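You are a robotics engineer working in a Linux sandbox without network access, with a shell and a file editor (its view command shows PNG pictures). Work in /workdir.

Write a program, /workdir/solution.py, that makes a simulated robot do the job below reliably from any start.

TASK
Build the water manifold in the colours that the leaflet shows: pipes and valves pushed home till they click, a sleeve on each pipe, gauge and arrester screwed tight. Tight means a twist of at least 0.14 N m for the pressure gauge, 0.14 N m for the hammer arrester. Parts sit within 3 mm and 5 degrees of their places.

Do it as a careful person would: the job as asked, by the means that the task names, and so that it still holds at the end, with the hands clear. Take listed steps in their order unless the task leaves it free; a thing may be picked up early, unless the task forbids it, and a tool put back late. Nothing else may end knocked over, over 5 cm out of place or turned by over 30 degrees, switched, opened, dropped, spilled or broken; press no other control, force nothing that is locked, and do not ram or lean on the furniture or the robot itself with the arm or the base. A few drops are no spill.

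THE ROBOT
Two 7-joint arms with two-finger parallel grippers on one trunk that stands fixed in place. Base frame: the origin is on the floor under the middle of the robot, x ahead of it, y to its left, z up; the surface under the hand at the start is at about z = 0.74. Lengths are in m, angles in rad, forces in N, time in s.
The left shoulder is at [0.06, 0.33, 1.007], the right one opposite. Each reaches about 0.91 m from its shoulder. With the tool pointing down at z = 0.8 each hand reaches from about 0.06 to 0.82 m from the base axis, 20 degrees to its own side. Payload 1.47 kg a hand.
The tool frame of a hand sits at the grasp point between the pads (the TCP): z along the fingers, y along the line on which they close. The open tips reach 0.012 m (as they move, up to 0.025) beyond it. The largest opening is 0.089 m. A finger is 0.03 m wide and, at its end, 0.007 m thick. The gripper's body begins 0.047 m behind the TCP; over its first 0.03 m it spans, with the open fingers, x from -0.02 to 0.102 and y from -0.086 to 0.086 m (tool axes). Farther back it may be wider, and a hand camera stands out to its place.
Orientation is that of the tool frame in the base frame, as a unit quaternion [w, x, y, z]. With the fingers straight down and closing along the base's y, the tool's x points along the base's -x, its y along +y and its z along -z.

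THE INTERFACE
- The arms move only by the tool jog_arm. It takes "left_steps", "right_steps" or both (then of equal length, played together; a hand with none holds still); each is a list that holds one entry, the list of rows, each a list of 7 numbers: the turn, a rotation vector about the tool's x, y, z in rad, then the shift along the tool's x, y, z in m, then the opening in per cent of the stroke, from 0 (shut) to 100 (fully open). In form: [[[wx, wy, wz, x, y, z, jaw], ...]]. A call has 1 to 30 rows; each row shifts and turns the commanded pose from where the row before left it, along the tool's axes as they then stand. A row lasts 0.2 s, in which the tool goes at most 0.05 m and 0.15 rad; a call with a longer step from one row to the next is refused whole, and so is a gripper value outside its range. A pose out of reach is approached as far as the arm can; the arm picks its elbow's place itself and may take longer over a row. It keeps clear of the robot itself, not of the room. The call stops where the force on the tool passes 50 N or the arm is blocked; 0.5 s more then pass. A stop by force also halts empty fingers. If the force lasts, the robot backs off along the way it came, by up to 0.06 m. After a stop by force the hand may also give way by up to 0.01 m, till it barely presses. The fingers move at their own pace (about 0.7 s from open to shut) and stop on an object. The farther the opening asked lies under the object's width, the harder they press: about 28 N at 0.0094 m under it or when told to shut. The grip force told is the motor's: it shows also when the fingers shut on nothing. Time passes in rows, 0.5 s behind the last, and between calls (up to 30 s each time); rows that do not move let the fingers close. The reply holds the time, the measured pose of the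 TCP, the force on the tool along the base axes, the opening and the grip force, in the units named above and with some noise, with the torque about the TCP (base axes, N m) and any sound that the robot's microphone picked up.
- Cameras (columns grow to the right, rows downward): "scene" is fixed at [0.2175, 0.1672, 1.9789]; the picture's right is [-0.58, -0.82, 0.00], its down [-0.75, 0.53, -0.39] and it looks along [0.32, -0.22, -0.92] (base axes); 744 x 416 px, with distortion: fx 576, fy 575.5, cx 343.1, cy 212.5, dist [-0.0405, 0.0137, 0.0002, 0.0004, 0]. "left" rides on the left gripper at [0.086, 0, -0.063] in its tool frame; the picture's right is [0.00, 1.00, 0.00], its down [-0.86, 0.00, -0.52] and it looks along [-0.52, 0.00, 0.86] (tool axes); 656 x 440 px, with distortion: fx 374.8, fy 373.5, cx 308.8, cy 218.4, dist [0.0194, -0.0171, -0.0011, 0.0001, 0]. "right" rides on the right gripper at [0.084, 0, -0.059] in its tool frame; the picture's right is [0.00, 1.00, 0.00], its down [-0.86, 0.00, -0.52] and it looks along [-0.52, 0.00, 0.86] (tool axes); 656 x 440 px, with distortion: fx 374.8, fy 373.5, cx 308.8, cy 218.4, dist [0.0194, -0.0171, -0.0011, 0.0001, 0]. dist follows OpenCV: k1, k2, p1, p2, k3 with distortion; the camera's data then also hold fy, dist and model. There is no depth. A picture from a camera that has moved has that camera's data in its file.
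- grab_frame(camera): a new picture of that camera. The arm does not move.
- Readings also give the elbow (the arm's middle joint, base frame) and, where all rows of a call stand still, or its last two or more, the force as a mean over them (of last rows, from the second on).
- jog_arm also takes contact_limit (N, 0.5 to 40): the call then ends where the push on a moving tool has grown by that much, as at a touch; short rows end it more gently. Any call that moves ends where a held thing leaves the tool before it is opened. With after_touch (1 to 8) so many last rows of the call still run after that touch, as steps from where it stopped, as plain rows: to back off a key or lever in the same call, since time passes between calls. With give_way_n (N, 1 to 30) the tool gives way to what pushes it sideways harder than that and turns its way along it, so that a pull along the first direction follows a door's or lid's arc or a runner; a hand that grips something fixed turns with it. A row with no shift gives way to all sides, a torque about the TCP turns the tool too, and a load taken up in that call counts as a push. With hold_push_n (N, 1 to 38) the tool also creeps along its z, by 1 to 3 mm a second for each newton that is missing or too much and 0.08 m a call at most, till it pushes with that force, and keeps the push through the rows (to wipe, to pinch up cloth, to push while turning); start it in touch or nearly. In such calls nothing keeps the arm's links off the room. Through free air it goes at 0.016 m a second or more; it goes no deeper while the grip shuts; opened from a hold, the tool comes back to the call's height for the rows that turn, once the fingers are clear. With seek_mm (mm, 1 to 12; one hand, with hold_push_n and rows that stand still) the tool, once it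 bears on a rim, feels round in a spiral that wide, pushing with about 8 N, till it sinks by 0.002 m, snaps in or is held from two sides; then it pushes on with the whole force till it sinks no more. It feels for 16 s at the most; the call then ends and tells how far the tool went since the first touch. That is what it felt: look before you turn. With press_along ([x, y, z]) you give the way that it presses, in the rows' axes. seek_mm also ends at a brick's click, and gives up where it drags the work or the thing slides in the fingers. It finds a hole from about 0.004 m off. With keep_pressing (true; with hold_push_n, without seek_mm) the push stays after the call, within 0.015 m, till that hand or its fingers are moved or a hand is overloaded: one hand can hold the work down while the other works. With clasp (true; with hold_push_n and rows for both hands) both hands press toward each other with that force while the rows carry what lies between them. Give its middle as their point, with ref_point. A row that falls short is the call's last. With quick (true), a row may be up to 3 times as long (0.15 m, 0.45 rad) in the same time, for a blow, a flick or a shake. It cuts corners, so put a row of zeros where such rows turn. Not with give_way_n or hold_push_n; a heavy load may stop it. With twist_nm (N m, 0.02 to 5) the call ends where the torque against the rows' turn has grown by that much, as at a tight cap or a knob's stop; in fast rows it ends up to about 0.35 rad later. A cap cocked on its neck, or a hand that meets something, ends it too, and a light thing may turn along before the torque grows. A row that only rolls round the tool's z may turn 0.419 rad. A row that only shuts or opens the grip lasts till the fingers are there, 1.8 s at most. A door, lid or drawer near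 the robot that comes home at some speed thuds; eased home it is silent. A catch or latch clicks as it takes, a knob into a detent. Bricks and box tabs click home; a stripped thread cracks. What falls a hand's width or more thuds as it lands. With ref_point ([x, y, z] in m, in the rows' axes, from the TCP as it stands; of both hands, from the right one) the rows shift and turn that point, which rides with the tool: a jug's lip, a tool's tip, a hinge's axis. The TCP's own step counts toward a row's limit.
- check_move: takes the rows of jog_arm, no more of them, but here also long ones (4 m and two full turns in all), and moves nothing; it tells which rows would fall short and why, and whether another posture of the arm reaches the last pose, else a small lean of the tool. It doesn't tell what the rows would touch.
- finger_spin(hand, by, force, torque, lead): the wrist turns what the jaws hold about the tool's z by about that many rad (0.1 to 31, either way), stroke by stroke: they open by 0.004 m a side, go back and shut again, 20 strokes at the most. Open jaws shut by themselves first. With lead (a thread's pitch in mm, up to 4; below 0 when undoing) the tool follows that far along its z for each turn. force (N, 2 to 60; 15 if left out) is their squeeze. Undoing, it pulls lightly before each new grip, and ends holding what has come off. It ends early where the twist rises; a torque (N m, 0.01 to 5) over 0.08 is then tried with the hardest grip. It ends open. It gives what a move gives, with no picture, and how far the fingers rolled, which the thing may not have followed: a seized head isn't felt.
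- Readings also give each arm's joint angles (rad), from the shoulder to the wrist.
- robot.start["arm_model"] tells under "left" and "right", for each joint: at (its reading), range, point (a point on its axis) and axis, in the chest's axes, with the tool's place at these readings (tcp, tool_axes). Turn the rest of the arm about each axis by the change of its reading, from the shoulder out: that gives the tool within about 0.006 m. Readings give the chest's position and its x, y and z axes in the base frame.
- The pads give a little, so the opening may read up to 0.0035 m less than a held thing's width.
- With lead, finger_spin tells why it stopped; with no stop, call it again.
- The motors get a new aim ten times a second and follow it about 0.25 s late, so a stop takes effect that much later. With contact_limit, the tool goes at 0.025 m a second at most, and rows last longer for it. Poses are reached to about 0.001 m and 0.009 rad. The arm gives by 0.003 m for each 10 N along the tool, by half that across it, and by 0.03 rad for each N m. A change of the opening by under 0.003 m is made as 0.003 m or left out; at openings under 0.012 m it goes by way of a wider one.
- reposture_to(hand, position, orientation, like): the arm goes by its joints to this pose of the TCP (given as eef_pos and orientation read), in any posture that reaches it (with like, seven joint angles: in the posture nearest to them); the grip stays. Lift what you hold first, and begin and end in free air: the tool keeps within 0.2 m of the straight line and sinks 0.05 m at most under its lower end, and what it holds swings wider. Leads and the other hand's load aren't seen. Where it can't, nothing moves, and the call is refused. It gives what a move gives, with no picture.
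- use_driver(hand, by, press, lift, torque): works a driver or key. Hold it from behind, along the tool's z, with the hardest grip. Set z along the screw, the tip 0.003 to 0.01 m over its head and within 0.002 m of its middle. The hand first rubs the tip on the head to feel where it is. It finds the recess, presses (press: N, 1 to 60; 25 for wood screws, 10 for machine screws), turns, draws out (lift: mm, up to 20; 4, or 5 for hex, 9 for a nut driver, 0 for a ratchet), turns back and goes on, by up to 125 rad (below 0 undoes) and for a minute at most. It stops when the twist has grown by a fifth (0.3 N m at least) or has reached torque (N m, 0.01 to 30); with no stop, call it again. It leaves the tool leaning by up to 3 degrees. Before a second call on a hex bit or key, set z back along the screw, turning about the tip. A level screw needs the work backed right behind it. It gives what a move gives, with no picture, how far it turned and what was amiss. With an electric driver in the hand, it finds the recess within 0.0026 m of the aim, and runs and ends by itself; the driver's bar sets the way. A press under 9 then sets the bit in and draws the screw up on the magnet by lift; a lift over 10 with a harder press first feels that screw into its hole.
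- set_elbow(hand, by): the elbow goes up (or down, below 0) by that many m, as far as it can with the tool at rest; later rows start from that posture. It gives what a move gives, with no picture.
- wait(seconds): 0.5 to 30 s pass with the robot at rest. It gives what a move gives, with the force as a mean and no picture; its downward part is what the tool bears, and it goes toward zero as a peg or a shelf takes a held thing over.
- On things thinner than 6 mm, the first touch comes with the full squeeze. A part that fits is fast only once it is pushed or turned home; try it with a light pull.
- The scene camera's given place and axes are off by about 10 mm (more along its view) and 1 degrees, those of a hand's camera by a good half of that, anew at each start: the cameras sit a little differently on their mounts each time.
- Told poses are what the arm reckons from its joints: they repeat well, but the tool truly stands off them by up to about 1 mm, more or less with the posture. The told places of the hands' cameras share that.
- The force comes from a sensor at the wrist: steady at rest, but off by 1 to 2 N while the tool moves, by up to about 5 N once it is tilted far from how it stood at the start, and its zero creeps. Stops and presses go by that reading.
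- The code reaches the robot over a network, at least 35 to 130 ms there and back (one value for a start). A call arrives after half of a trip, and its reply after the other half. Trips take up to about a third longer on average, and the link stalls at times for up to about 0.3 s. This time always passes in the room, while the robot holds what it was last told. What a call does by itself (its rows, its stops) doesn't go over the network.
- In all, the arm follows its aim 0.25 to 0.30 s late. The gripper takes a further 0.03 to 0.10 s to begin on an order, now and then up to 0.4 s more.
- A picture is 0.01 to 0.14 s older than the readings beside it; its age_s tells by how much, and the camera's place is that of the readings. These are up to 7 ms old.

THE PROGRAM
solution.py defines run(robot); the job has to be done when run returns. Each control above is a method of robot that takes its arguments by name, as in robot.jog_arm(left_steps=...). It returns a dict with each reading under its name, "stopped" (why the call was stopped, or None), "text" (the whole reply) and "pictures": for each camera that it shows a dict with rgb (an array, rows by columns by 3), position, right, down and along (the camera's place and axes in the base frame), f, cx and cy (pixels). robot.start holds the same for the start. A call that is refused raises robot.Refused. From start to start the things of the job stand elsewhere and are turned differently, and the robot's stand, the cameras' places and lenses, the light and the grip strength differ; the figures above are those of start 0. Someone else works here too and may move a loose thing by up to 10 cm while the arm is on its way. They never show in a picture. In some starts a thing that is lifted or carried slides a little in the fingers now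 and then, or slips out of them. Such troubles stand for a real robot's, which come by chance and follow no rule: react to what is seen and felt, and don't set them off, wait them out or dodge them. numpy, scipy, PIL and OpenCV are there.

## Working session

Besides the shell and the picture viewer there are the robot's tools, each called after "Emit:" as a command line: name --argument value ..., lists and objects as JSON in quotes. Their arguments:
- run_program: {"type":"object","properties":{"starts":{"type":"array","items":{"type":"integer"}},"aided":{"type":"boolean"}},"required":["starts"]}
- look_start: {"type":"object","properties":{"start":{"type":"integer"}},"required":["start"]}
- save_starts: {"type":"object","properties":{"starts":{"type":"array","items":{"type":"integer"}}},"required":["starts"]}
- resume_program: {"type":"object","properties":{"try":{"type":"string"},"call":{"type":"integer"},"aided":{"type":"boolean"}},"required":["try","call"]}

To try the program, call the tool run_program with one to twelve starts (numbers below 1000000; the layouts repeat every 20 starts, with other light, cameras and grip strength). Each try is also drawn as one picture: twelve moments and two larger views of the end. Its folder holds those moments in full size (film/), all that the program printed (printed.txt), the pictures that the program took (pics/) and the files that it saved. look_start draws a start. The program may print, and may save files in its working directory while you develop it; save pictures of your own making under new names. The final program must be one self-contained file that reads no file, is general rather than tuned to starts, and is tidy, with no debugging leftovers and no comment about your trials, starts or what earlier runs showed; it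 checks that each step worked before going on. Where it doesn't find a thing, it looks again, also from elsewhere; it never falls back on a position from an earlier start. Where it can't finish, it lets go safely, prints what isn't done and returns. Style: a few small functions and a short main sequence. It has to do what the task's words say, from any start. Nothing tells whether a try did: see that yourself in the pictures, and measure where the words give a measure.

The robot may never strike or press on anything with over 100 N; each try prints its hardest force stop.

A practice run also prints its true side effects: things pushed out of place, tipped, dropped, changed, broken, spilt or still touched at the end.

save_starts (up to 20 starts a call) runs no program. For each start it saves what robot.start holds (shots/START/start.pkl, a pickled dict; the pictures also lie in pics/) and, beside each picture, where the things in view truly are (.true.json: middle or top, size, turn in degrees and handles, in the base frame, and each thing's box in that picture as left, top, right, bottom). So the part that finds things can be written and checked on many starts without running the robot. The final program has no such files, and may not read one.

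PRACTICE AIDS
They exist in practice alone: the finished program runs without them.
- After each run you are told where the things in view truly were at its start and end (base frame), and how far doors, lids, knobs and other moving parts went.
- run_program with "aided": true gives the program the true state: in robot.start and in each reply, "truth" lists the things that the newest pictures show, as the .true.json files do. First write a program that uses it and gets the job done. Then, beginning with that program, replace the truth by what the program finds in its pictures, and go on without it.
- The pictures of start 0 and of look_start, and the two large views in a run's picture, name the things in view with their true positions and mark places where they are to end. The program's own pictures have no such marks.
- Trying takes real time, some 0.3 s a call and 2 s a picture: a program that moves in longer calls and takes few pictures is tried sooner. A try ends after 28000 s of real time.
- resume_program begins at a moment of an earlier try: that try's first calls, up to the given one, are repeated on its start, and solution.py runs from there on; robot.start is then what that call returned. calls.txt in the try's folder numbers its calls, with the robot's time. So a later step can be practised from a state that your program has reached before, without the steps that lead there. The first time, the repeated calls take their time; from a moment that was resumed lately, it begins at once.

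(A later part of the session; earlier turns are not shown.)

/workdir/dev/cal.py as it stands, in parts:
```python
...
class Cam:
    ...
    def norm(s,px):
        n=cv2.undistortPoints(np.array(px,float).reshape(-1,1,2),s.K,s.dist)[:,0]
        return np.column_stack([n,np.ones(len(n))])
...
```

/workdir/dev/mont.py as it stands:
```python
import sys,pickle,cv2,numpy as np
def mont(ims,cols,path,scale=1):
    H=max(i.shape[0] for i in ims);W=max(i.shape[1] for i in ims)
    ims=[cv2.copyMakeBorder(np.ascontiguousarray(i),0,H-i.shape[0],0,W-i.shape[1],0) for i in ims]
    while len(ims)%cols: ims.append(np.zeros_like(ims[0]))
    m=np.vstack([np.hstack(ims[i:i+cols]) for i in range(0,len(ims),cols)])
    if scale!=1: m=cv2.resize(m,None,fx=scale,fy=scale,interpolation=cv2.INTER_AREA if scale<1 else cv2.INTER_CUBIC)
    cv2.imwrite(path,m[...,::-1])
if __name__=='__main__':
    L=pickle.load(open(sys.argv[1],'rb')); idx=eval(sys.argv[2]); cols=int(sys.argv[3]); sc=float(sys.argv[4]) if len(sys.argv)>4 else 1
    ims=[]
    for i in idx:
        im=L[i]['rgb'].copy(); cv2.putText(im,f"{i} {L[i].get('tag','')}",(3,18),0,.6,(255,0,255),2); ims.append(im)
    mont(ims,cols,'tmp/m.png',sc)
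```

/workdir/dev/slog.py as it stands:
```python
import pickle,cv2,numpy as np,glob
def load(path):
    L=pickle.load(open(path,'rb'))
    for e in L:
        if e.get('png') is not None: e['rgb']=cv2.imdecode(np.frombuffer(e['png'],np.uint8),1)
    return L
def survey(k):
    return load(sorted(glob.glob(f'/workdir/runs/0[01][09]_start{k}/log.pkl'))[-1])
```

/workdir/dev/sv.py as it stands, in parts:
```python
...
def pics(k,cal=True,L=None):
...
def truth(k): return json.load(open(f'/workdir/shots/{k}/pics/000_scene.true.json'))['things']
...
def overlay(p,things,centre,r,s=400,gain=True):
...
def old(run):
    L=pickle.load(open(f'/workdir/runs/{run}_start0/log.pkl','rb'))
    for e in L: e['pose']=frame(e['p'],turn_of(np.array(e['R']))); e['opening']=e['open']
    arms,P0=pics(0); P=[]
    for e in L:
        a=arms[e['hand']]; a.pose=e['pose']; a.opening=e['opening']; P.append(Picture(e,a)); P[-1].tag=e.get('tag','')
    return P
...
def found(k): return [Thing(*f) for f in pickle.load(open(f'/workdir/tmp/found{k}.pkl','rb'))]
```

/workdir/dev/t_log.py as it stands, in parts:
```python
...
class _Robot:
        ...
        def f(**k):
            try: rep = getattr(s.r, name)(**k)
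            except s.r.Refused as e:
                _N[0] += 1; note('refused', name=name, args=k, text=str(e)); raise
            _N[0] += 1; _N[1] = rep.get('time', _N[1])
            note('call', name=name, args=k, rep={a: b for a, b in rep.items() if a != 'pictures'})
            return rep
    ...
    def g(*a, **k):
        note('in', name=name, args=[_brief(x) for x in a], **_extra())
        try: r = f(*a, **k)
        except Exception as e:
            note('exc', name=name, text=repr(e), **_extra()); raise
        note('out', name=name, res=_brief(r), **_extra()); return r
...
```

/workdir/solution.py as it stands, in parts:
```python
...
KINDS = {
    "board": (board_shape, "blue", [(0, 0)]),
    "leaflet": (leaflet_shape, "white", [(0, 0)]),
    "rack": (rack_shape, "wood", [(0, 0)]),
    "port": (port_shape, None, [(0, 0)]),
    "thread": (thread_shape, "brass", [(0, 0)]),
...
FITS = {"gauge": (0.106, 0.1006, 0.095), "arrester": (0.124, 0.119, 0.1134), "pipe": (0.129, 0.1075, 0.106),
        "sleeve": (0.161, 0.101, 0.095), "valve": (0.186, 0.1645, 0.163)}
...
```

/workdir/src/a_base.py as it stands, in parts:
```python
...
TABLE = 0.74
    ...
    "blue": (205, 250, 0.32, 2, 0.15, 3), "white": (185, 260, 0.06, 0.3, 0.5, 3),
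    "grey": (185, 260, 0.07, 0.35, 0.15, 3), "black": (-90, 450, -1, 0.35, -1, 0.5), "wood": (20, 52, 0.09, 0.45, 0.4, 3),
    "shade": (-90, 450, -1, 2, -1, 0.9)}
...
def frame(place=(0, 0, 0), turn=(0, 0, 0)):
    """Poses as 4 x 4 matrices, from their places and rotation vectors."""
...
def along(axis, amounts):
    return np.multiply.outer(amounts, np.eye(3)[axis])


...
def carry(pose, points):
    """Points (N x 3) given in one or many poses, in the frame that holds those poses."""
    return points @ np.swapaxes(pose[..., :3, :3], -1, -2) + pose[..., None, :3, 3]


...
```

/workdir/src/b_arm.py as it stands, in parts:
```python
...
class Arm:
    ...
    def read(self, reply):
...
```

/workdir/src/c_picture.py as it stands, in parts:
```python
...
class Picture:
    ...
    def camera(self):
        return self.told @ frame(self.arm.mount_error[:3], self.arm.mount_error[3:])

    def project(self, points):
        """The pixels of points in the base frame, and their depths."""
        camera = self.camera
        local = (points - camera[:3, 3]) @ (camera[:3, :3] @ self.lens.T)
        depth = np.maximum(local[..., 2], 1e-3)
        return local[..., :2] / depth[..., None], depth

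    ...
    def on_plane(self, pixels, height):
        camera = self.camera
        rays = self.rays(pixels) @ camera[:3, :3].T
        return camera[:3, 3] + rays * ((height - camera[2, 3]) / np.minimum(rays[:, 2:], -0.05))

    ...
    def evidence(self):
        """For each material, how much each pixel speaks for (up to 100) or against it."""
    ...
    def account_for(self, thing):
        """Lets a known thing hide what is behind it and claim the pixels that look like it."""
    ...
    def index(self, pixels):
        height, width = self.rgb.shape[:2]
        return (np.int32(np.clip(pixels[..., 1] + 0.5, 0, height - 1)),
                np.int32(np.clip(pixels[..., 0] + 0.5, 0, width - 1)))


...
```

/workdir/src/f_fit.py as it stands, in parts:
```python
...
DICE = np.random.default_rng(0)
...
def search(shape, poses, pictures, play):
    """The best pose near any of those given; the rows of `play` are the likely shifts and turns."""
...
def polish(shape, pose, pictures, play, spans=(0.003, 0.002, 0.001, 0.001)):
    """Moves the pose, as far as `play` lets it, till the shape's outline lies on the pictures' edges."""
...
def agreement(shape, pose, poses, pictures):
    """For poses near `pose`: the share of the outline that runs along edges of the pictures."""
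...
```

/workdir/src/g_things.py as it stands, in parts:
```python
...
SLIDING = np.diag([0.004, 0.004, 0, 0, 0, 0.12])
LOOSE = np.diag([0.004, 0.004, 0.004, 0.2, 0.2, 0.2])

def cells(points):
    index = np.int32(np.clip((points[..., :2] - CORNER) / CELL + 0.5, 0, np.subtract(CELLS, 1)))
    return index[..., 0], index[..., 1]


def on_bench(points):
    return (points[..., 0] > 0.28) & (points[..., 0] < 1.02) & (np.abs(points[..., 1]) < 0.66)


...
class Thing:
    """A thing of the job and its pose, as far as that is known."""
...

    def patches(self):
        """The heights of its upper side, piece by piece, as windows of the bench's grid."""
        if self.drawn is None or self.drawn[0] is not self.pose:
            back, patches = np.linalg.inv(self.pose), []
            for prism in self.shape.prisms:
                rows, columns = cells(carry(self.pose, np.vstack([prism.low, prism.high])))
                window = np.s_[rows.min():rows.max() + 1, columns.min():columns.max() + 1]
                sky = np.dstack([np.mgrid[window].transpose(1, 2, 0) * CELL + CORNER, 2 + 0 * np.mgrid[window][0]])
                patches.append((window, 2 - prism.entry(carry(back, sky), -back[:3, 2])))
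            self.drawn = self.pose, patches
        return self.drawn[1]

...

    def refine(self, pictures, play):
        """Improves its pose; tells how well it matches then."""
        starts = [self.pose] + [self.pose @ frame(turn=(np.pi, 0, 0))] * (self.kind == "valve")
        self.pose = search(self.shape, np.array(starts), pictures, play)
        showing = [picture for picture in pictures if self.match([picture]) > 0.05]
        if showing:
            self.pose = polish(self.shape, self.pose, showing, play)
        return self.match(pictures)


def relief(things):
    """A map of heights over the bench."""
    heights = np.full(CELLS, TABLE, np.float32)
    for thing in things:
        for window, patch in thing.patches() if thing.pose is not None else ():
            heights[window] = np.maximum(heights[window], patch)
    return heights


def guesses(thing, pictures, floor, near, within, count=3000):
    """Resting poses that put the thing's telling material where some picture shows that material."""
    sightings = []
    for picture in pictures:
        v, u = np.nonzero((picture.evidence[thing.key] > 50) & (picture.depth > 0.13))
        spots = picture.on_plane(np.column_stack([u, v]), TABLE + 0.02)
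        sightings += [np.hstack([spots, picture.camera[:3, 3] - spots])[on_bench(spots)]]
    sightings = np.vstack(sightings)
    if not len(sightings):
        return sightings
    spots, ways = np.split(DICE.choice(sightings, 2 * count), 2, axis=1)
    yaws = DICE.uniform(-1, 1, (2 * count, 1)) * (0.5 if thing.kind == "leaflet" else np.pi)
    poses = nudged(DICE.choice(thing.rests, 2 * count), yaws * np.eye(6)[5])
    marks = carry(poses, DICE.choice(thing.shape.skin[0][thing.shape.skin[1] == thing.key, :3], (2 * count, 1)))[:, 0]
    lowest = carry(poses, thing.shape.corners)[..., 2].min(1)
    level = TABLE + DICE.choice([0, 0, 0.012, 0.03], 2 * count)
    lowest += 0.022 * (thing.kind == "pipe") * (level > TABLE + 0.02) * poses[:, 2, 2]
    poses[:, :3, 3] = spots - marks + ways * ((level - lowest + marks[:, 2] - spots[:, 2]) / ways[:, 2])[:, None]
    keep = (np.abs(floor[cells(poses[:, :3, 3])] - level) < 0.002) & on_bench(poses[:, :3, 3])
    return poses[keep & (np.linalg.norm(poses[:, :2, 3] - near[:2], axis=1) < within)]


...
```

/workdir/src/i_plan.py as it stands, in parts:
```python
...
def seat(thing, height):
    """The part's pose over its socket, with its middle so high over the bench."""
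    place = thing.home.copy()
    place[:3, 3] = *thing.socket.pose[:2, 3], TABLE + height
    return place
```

View /workdir/tmp/m.png

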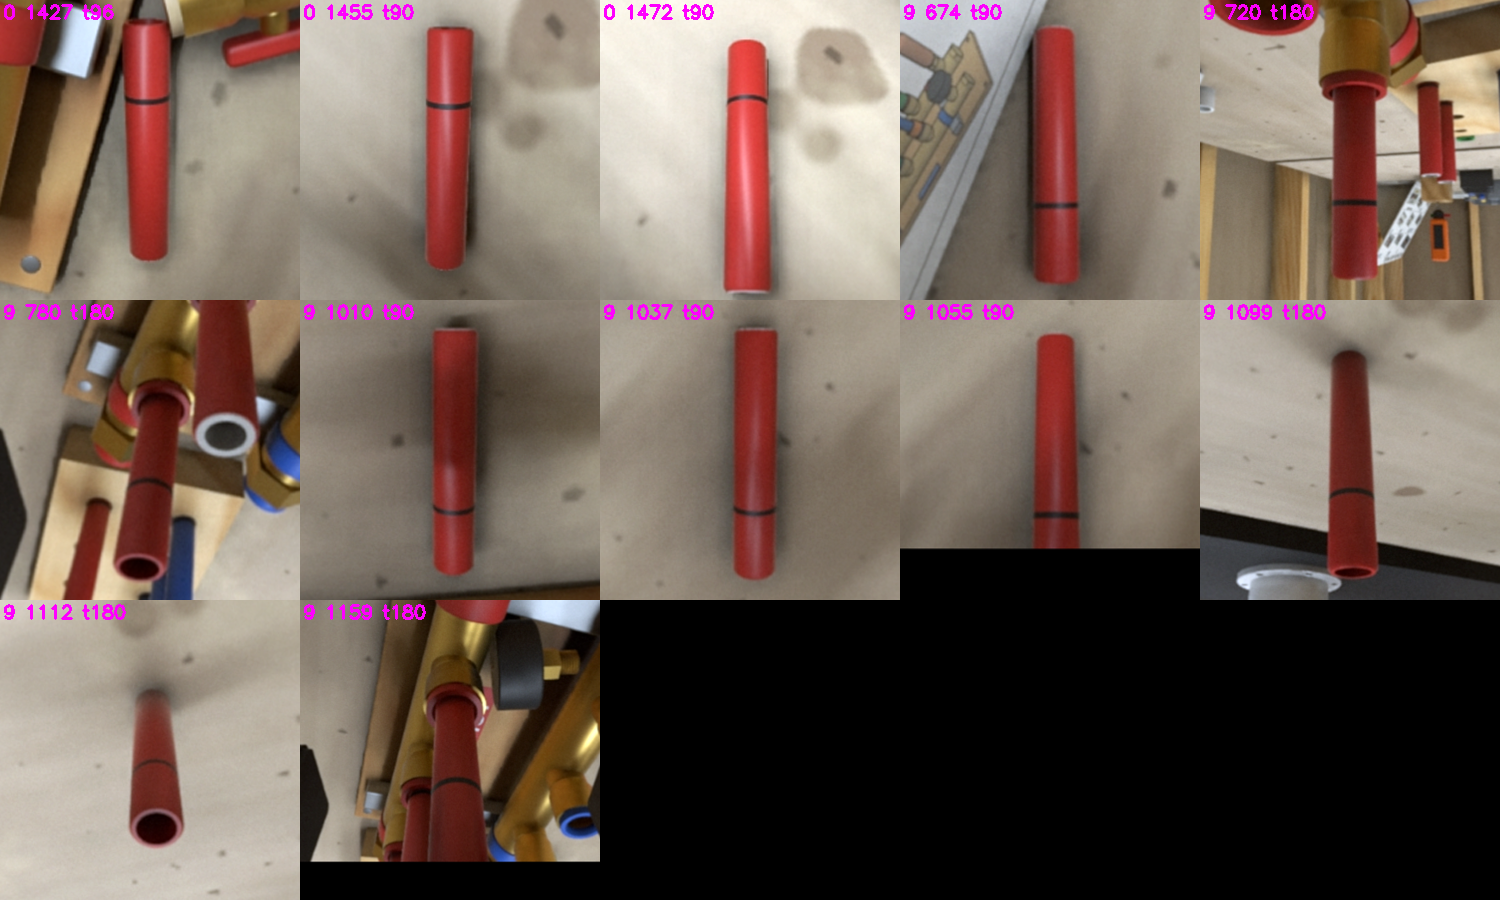

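```bash
cd /workdir
python3 - <<'EOF'
import re
s=open('src/g_things.py').read()
a=s.index('def guesses(')
s=s[:a]+'''def guesses(thing, pictures, floor, tumble, count=6000):
    """Poses on the floor that put the thing's telling material where some picture shows that material."""
    sightings = []
    for picture in pictures:
        v, u = np.nonzero((picture.evidence[thing.key] > 50) & (picture.depth > 0.13))
        spots = picture.on_plane(np.column_stack([u, v]), TABLE + 0.02)
        sightings += [np.hstack([spots, picture.camera[:3, 3] - spots])[on_bench(spots)]]
    spots, ways = np.split(DICE.choice(np.vstack([*sightings, np.ones(6)]), count), 2, axis=1)
    yaws = DICE.uniform(-1, 1, count) * (0.5 if thing.kind == "leaflet" else np.pi)
    poses = frame(turn=along(2, yaws)) @ DICE.choice(thing.rests, count) @ frame(turn=DICE.normal(0, tumble, (count, 3)))
    skin, materials = thing.shape.skin
    marks = carry(poses, DICE.choice(skin[materials == thing.key, :3], (count, 1)))[:, 0]
    lowest = carry(poses, thing.shape.corners[::3])[..., 2].min(1)
    level = TABLE + (DICE.uniform(0, 0.07, count) if tumble else DICE.choice([0, 0, 0.012, 0.03], count))
    sunk = 0.022 * (thing.kind == "pipe") * (level > TABLE + 0.02) * (poses[:, 2, 2] > 0.999)
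    poses[:, :3, 3] = spots - marks + ways * ((level - sunk - lowest + marks[:, 2] - spots[:, 2]) / ways[:, 2])[:, None]
    if tumble:
        points = carry(poses, skin[::len(skin) // 60, :3])
        borne = np.abs((points[..., 2] - floor[cells(points)]).min(1)) < 0.008
    else:
        borne = np.abs(floor[cells(poses[:, :3, 3])] - level) < 0.002
    return poses[borne & on_bench(poses[:, :3, 3])]


def locate(thing, pictures, others):
    """Finds the thing among what the others don't account for, or leaves its pose unknown."""
    def best_of(poses, play):
        if not len(poses):
            return -1, None
        thing.pose = search(thing.shape, poses, pictures, play)
        return thing.refine(pictures, play), thing.pose

    for picture, other in itertools.product(pictures, others):
        picture.account_for(other)
    floor = relief([other for other in others if other.kind in ("board", "rack")])
    resting, match, pose = guesses(thing, pictures, floor, 0), -1, None
    if thing.kind in FITS:
        resting = np.vstack([resting, [seat(thing, FITS[thing.kind][2])]]) if thing.is_due() else resting
        match, pose = best_of(np.vstack([resting, guesses(thing, pictures, floor, 0.5)]), LOOSE)
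        resting = resting[np.linalg.norm(resting[:, :3, 3] - pose[:3, 3], axis=1) < 0.025] if match > 0 else resting
    level_match, level_pose = best_of(resting, SLIDING * (1 if thing.kind in FITS else 3))
    match, thing.pose = (level_match, level_pose) if level_match > match - 0.12 else (match, pose)
    return match
'''
s=s.replace('''    def patches(self):''','''    def is_due(self):
        """Whether the part that has to be there before it is fitted."""
        return self.socket is not None and (self.needs is None or self.needs.fitted)

    def patches(self):''')
open('src/g_things.py','w').write(s)
EOF
cd dev; sleep 100; cat ../tmp/recal.txt; ls -la ../tmp/calnew.pkl
```

```text
-rw-r--r-- 1 agent agent 3493 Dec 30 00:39 ../tmp/calnew.pkl
```

```bash
cd /workdir/dev; cp ../tmp/calnew.pkl ../tmp/cal.pkl; cat > det.py <<'EOF'
from sv import *
import sys
def es(t,P): return agreement(t.shape,t.pose,t.pose[None],P)[0] if t.pose is not None else -1
def tl(t): return np.degrees(np.arccos(t.pose[2,2].clip(-1,1)))
def detect(k):
    arms,P=pics(k); P=P[:12]; found=[]; out=[]
    for kind,col in [('board',None),('leaflet',None),('rack',None)]+[('pipe',c) for c in('red','blue') for _ in range(3)]+[('gauge',None),('arrester',None)]+[('valve',c) for c in('red','blue') for _ in range(3)]+[('sleeve',c) for c in('green','green','yellow','orange','white','white')]:
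        t=Thing(kind,col); m=locate(t,P,found); found.append(t)
        odd=np.abs(tl(t)-np.array([r[0] for r in KINDS[kind][2]])).min()>.1
        out.append(f'{kind[0]}{m*100:.0f}/{es(t,P)*100:.0f}'+(f'(t{tl(t):.0f})' if odd or (kind=='pipe' and tl(t)>1) else ''))
    out.append('| spur')
    for kind,col in [('pipe','red'),('pipe','blue'),('gauge',None),('arrester',None),('valve','red'),('valve','blue'),('sleeve','green'),('sleeve','yellow'),('sleeve','orange'),('sleeve','white')]:
        t=Thing(kind,col); m=locate(t,P,found)
        if m>0: out.append(f'{kind[0]}{(col or " ")[0]}{m*100:.0f}/{es(t,P)*100:.0f}')
    err=[]
    for t in truth(k):
        c=np.array(t['centre']); d=[np.linalg.norm((f.pose@[-.0075*(f.kind=='valve'),0,0,1])[:3]-c) for f in found if f.kind in t['name'] and f.pose is not None]; err.append(min(d+[1])*1000)
    return found,P,' '.join(out),np.array(err)
if __name__=='__main__':
    for k in eval(sys.argv[1]):
        t0=time.time(); found,P,o,err=detect(k); print(k,o,'| err %.1f %.1f %.1f'%(err[:6].max(),err[6:12].max(),err[12:].max()),'%.0fs'%(time.time()-t0),flush=True)
        pickle.dump([(f.kind,f.colour,f.pose) for f in found],open(f'../tmp/found{k}.pkl','wb'))
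EOF
mkdir -p ../tmp/oldfound; cp ../tmp/found*.pkl ../tmp/oldfound/
(OMP_NUM_THREADS=1 timeout 570 python3 det.py "range(0,10)" > ../tmp/d0.txt 2>&1 &  OMP_NUM_THREADS=1 timeout 570 python3 det.py "range(10,20)" > ../tmp/d1.txt 2>&1; wait); cat ../tmp/d0.txt ../tmp/d1.txt
```

```text
0 b52/53 l88/46 r52/71 p47/74 p36/78 p39/86 p59/78 p49/81 p44/79 g82/80 a85/43 v51/60 v57/54 v56/63 v63/62 v68/60 v71/69 s75/81 s66/75 s78/81 s88/81 s77/83 s78/77 | spur g 15/-1 a 45/18 vr29/-19 vb8/35 so24/-20 sw17/-10 | err 2.5 1.3 1.9 62s
1 b48/62 l86/53 r52/52 p50/76 p37/81 p40/82 p50/77 p40/78 p38/81 g76/79 a84/50 v65/55 v60/58 v54/58 v59/54 v64/76 v62/57 s92/82 s89/78 s59/85 s65/79 s78/81 s76/87 | spur pr13/25 g 4/14 a 58/-9 so47/-9 sw27/1 | err 2.9 2.4 0.9 42s
2 b51/53 l92/47 r62/60 p38/83 p30/82 p35/81 p33/82 p38/81 p33/85 g72/80 a75/36 v41/53 v53/56 v63/57 v55/58 v64/55 v72/66 s74/84 s55/85 s71/84 s76/83 s71/79 s61/80 | spur g 9/18 vr9/25 vb1/62 so26/-4 sw27/36 | err 1.9 0.8 1.8 54s
3 b47/62 l90/53 r58/55 p44/78 p43/82 p45/79 p47/82 p45/81 p41/83 g82/80 a82/52 v59/57 v58/61 v53/64 v59/55 v61/54 v50/57 s63/86 s71/85 s75/85 s79/82 s66/75 s64/78 | spur g 31/-6 so28/37 sw25/25 | err 2.2 1.7 1.6 57s
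4 b51/57 l89/44 r58/53 p58/84 p43/84 p49/87 p56/85 p47/85 p46/84 g75/87 a82/47 v54/58 v68/59 v54/57 v64/60 v73/63 v66/63 s91/83 s80/85 s72/82 s64/88 s72/85 s74/77 | spur g 14/3 a 14/46 so36/30 sw40/17 | err 1.6 1.3 1.7 63s
5 b58/65 l91/53 r50/37 p45/77 p43/79 p35/75 p46/81 p36/83 p29/81 g74/77 a84/49 v63/57 v50/59 v50/63 v72/58 v66/58 v75/67 s77/78 s60/84 s82/84 s47/84 s80/82 s72/75 | spur g 58/34 a 1/-8 so30/35 sw26/-2 | err 2.1 2.1 1.8 56s
6 b52/53 l87/47 r58/63 p41/81 p40/82 p45/77 p42/83 p43/81 p40/84 g75/80 a69/36 v55/51 v66/54 v70/60 v66/52 v67/59 v64/54 s69/80 s67/84 s57/87 s76/82 s74/83 s61/76 | spur g 40/3 so13/13 sw10/5 | err 2.0 1.6 2.0 56s
7 b54/56 l86/45 r54/50 p42/77 p46/79 p50/77 p32/81 p34/82 p44/80 g75/79 a85/51 v59/61 v57/57 v69/59 v59/61 v71/67 v61/57 s76/83 s72/80 s78/82 s74/83 s76/84 s77/87 | spur g 50/3 a 50/14 vb16/-14 so85/18 sw25/2 | err 1.4 1.1 1.3 55s
8 b54/63 l90/48 r58/81 p38/81 p42/82 p37/79 p49/80 p42/81 p35/80 g72/76 a79/54 v50/54 v69/67 v37/50 v59/58 v62/60 v44/58 s86/80 s76/79 s81/84 s66/82 s66/73 s57/82 | spur g 50/21 so27/31 sw18/25 | err 1.8 0.9 3.2 46s
9 b51/59 l90/51 r58/78 p49/78 p58/83 p52/85 p46/85 p40/86 p46/75 g68/80 a68/40 v53/54 v60/50 v45/61 v54/51 v60/52 v61/55 s66/84 s72/78 s54/86 s67/77 s65/70 s63/74 | spur g 54/11 a 5/11 so34/64 sw22/4 | err 2.7 1.4 1.3 46s
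10 b53/56 l93/48 r57/59 p50/82 p42/83 p37/82 p47/81 p40/83 p40/84 g79/84 a85/44 v57/56 v59/60 v63/52 v52/58 v75/63 v70/63 s78/84 s76/81 s47/88 s69/82 s77/82 s78/80 | spur g 16/6 a 39/-2 vr4/25 so20/-28 sw25/-6 | err 1.8 1.5 2.2 59s
11 b50/64 l88/36 r52/79 p42/83 p41/84 p35/79 p46/82 p38/83 p44/84 g77/81 a76/42 v59/61 v53/63 v55/58 v63/58 v72/70 v58/58 s73/84 s77/79 s49/89 s52/84 s70/78 s71/78 | spur g 38/7 a 21/5 so35/36 sw34/0 | err 2.1 1.7 1.4 40s
12 b54/66 l88/56 r50/61 p47/78 p37/78 p42/82 p38/83 p27/83 p36/82 g57/37 a78/50 v67/64 v49/60 v65/68 v65/60 v59/58 v64/59 s78/85 s70/81 s55/90 s75/84 s73/74 s74/85 | spur g 31/68 a 15/83 so25/36 sw70/32 | err 1.3 0.8 1.0 49s
13 b52/61 l85/44 r52/69 p39/78 p28/76 p31/75 p49/76 p37/77 p31/79 g80/80 a74/51 v47/60 v64/67 v58/59 v49/54 v58/64 v55/65 s81/82 s73/84 s70/83 s63/85 s67/78 s74/76 | spur g 50/6 a 3/29 so30/28 sw4/33 | err 2.1 1.7 2.6 60s
14 b55/62 l89/43 r51/80 p42/81 p32/80 p44/78 p39/80 p40/78 p33/81 g72/80 a83/41 v49/57 v58/57 v45/56 v54/46 v52/57 v66/53 s81/81 s86/79 s79/85 s77/79 s70/77 s74/77 | spur g 61/18 a 6/18 so25/22 sw26/4 | err 2.1 1.3 1.1 63s
15 b57/52 l91/50 r45/74 p47/84 p38/81 p43/82 p42/83 p42/82 p47/83 g75/76 a88/38 v61/59 v66/60 v46/58 v69/53(t92) v55/51 v55/54 s69/80 s82/79 s79/78 s73/81 s68/80 s70/76 | spur g 62/32 a 8/18 vr2/-34 so27/26 sw59/3 | err 2.9 2.1 3.5 60s
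16 b52/54 l90/30 r58/84 p46/81 p38/81 p46/78 p42/81 p35/81 p32/80 g78/80 a84/49 v64/63 v54/54 v58/58 v57/51 v54/58 v55/65 s68/85 s86/81 s52/81 s66/82 s72/82 s59/72 | spur g 55/33 a 35/18 so27/37 sw26/7 | err 2.4 1.6 2.0 59s
17 b57/64 l91/40 r57/81 p48/83 p48/84 p47/78 p41/83 p43/82 p37/81 g78/79 a84/43 v53/54 v58/56 v48/53 v68/58 v66/57(t93) v63/59 s77/75 s69/85 s70/87 s60/86 s69/76 s69/74 | spur g 61/16 so31/41 sw26/4 | err 2.2 1.6 0.9 52s
18 b53/56 l90/49 r58/55 p45/86 p43/84 p38/80 p44/83 p35/81 p30/81 g71/80 a90/54 v51/56 v52/50 v57/53 v72/61 v75/64 v63/62 s79/84 s73/85 s91/86 s83/86 s76/86 s78/78 | spur g 38/6 so30/35 sw49/-1 | err 2.5 2.3 1.4 45s
19 b50/50 l86/34 r59/53 p49/78 p43/83 p31/82 p55/77 p46/79 p41/77 g82/74 a84/43 v48/55 v60/60 v59/60 v48/48 v63/55 v64/54 s91/81 s65/83 s71/85 s83/80 s77/79 s54/71 | spur pb18/31 g 7/41 a 46/10 so55/-7 sw45/2 | err 2.5 1.8 2.4 49s
```

```bash
cd /workdir/dev; cat > x.py <<'EOF'
from sv import *
ims=[]
for k in (12,19):
    a,P=pics(k); F=found(k); g=F[9]; old=Thing(*pickle.load(open(f'../tmp/oldfound/found{k}.pkl','rb'))[9]); print(g.pose,old.pose)
    V=sorted(P[:12],key=lambda p:np.linalg.norm(p.project(old.pose[None,:3,3])[0][0]-(320,200)))[:4]
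    ims+=[overlay(p,[(g.shape,g.pose)],old.pose[:3,3],.07,330) for p in V]
mont(ims,4,'../tmp/m.png')
EOF
OMP_NUM_THREADS=1 python3 x.py
```

```text
[[-0.14  0.   -0.99  0.39]
 [-0.99 -0.    0.14 -0.62]
 [ 0.    1.    0.    0.77]
 [ 0.    0.    0.    1.  ]] [[ 0.06  0.   -1.    0.47]
 [-1.    0.   -0.06  0.32]
 [ 0.    1.    0.    0.77]
 [ 0.    0.    0.    1.  ]]
[[-1.   -0.05  0.06  0.6 ]
 [ 0.08 -0.61  0.79  0.35]
 [ 0.    0.79  0.62  0.77]
 [ 0.    0.    0.    1.  ]] [[-1.   -0.05  0.07  0.6 ]
 [ 0.08 -0.61  0.79  0.35]
 [ 0.    0.79  0.62  0.77]
 [ 0.    0.    0.    1.  ]]
```

View /workdir/tmp/m.png

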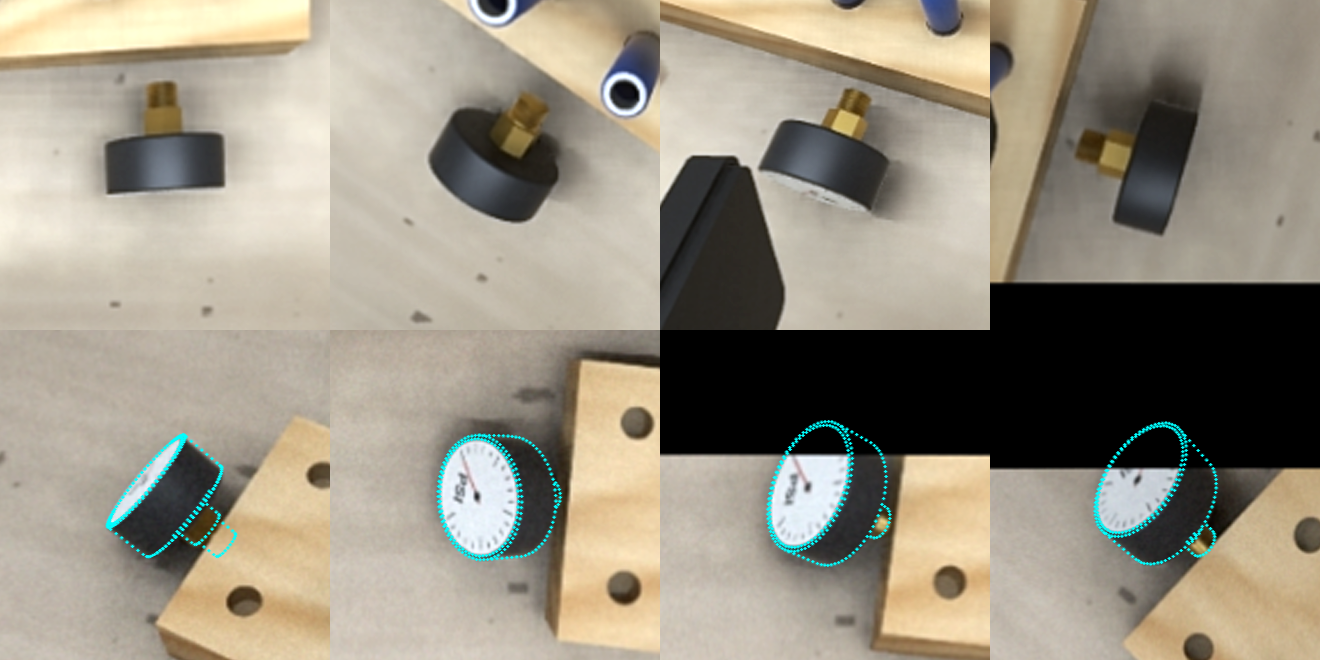

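```bash
cd /workdir; python3 - <<'EOF'
s=open('src/g_things.py').read()
a=s.index('def locate(')
s=s[:a]+'''def locate(thing, pictures, others):
    """Finds the thing among what the others don't account for; its pose is None where that fails."""
    def best_of(poses, play):
        if not len(poses):
            return 0, np.eye(4)
        return thing.refine(search(thing.shape, poses, pictures, play), pictures, play), thing.pose

    def distances(poses, pose):
        return np.linalg.norm(poses[:, :3, 3] - pose[:3, 3], axis=1)

    for picture, other in itertools.product(pictures, others):
        picture.account_for(other)
    floor = relief([other for other in others if other.kind in ("board", "rack")])
    resting = guesses(thing, pictures, floor, 0)
    resting = np.vstack([resting, [seat(thing, FITS[thing.kind][2])]]) if thing.is_due() else resting
    small = thing.kind in FITS
    poses, finds = np.vstack([resting, guesses(thing, pictures, floor, 0.5)]) if small else resting, [(0.55, None)]
    while len(finds) < 6 and finds[-1][0] < 0.85:
        likeness, pose = best_of(poses, LOOSE if small else 3 * SLIDING)
        level = best_of(resting[distances(resting, pose) < 0.025], SLIDING) if small else best_of(pose[None], SLIDING)
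        finds.append(level if level[0] > likeness - 0.08 else (likeness, pose))
        poses = poses[distances(poses, pose) > 0.04]
    thing.pose = max(finds, key=lambda find: find[0])[1]
'''
a=s.index('    def refine('); b=s.index('def relief')
s=s[:a]+'''    def refine(self, pose, pictures, play):
        """Takes on the best pose near the one given; tells how well the edges and colours bear it out."""
        ways_up = [pose] + [pose @ OVER] * (self.kind == "valve")
        self.pose = search(self.shape, np.array(ways_up), pictures, play)
        showing = [picture for picture in pictures if self.match([picture]) > 0.05]
        if showing:
            self.pose = polish(self.shape, self.pose, showing, play)
        colours = self.match(pictures)
        return (agreement(self.shape, self.pose, self.pose[None], pictures)[0] + colours / 2) * (colours > 0.15)


'''+s[b:]
s=s.replace("LOOSE = np.diag","OVER = frame(turn=(np.pi, 0, 0))\nLOOSE = np.diag")
open('src/g_things.py','w').write(s)
s=open('src/a_base.py').read()
s=s.replace('"black": (-90, 450, -1, 0.35, -1, 0.5)','"black": (-90, 450, -1, 0.45, -1, 0.5)')
open('src/a_base.py','w').write(s)
s=open('dev/det.py').read()
s=s.replace("m=locate(t,P,found); found.append(t)\n","locate(t,P,found); found.append(t)\n        if t.pose is None: out.append('MISSING '+kind); continue\n        m=t.match(P)\n")
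s=s.replace("m=locate(t,P,found)\n        if m>0: out.append(f'{kind[0]}{(col or \" \")[0]}{m*100:.0f}/","locate(t,P,found)\n        if t.pose is not None: out.append(f'{kind[0]}{(col or \" \")[0]}{t.match(P)*100:.0f}/")
s=s.replace("out.append(f'{kind[0]}{m*100:.0f}/{es(t,P)*100:.0f}'+","out.append(f'{kind[0]}{m*50+es(t,P)*100:.0f}'+")
s=s.replace("for kind,col in [('pipe','red'),('pipe','blue'),('gauge',None),('arrester',None),('valve','red'),('valve','blue'),('sleeve','green'),('sleeve','yellow'),('sleeve','orange'),('sleeve','white')]:","for kind,col in [('gauge',None),('sleeve','orange'),('sleeve','white')]:")
open('dev/det.py','w').write(s)
EOF
cd dev; (OMP_NUM_THREADS=1 nohup python3 det.py "range(0,10)" > ../tmp/d0.txt 2>&1 &  OMP_NUM_THREADS=1 nohup python3 det.py "range(10,20)" > ../tmp/d1.txt 2>&1 &) ; sleep 5; cat ../tmp/d0.txt
```

```text
(no output)
```

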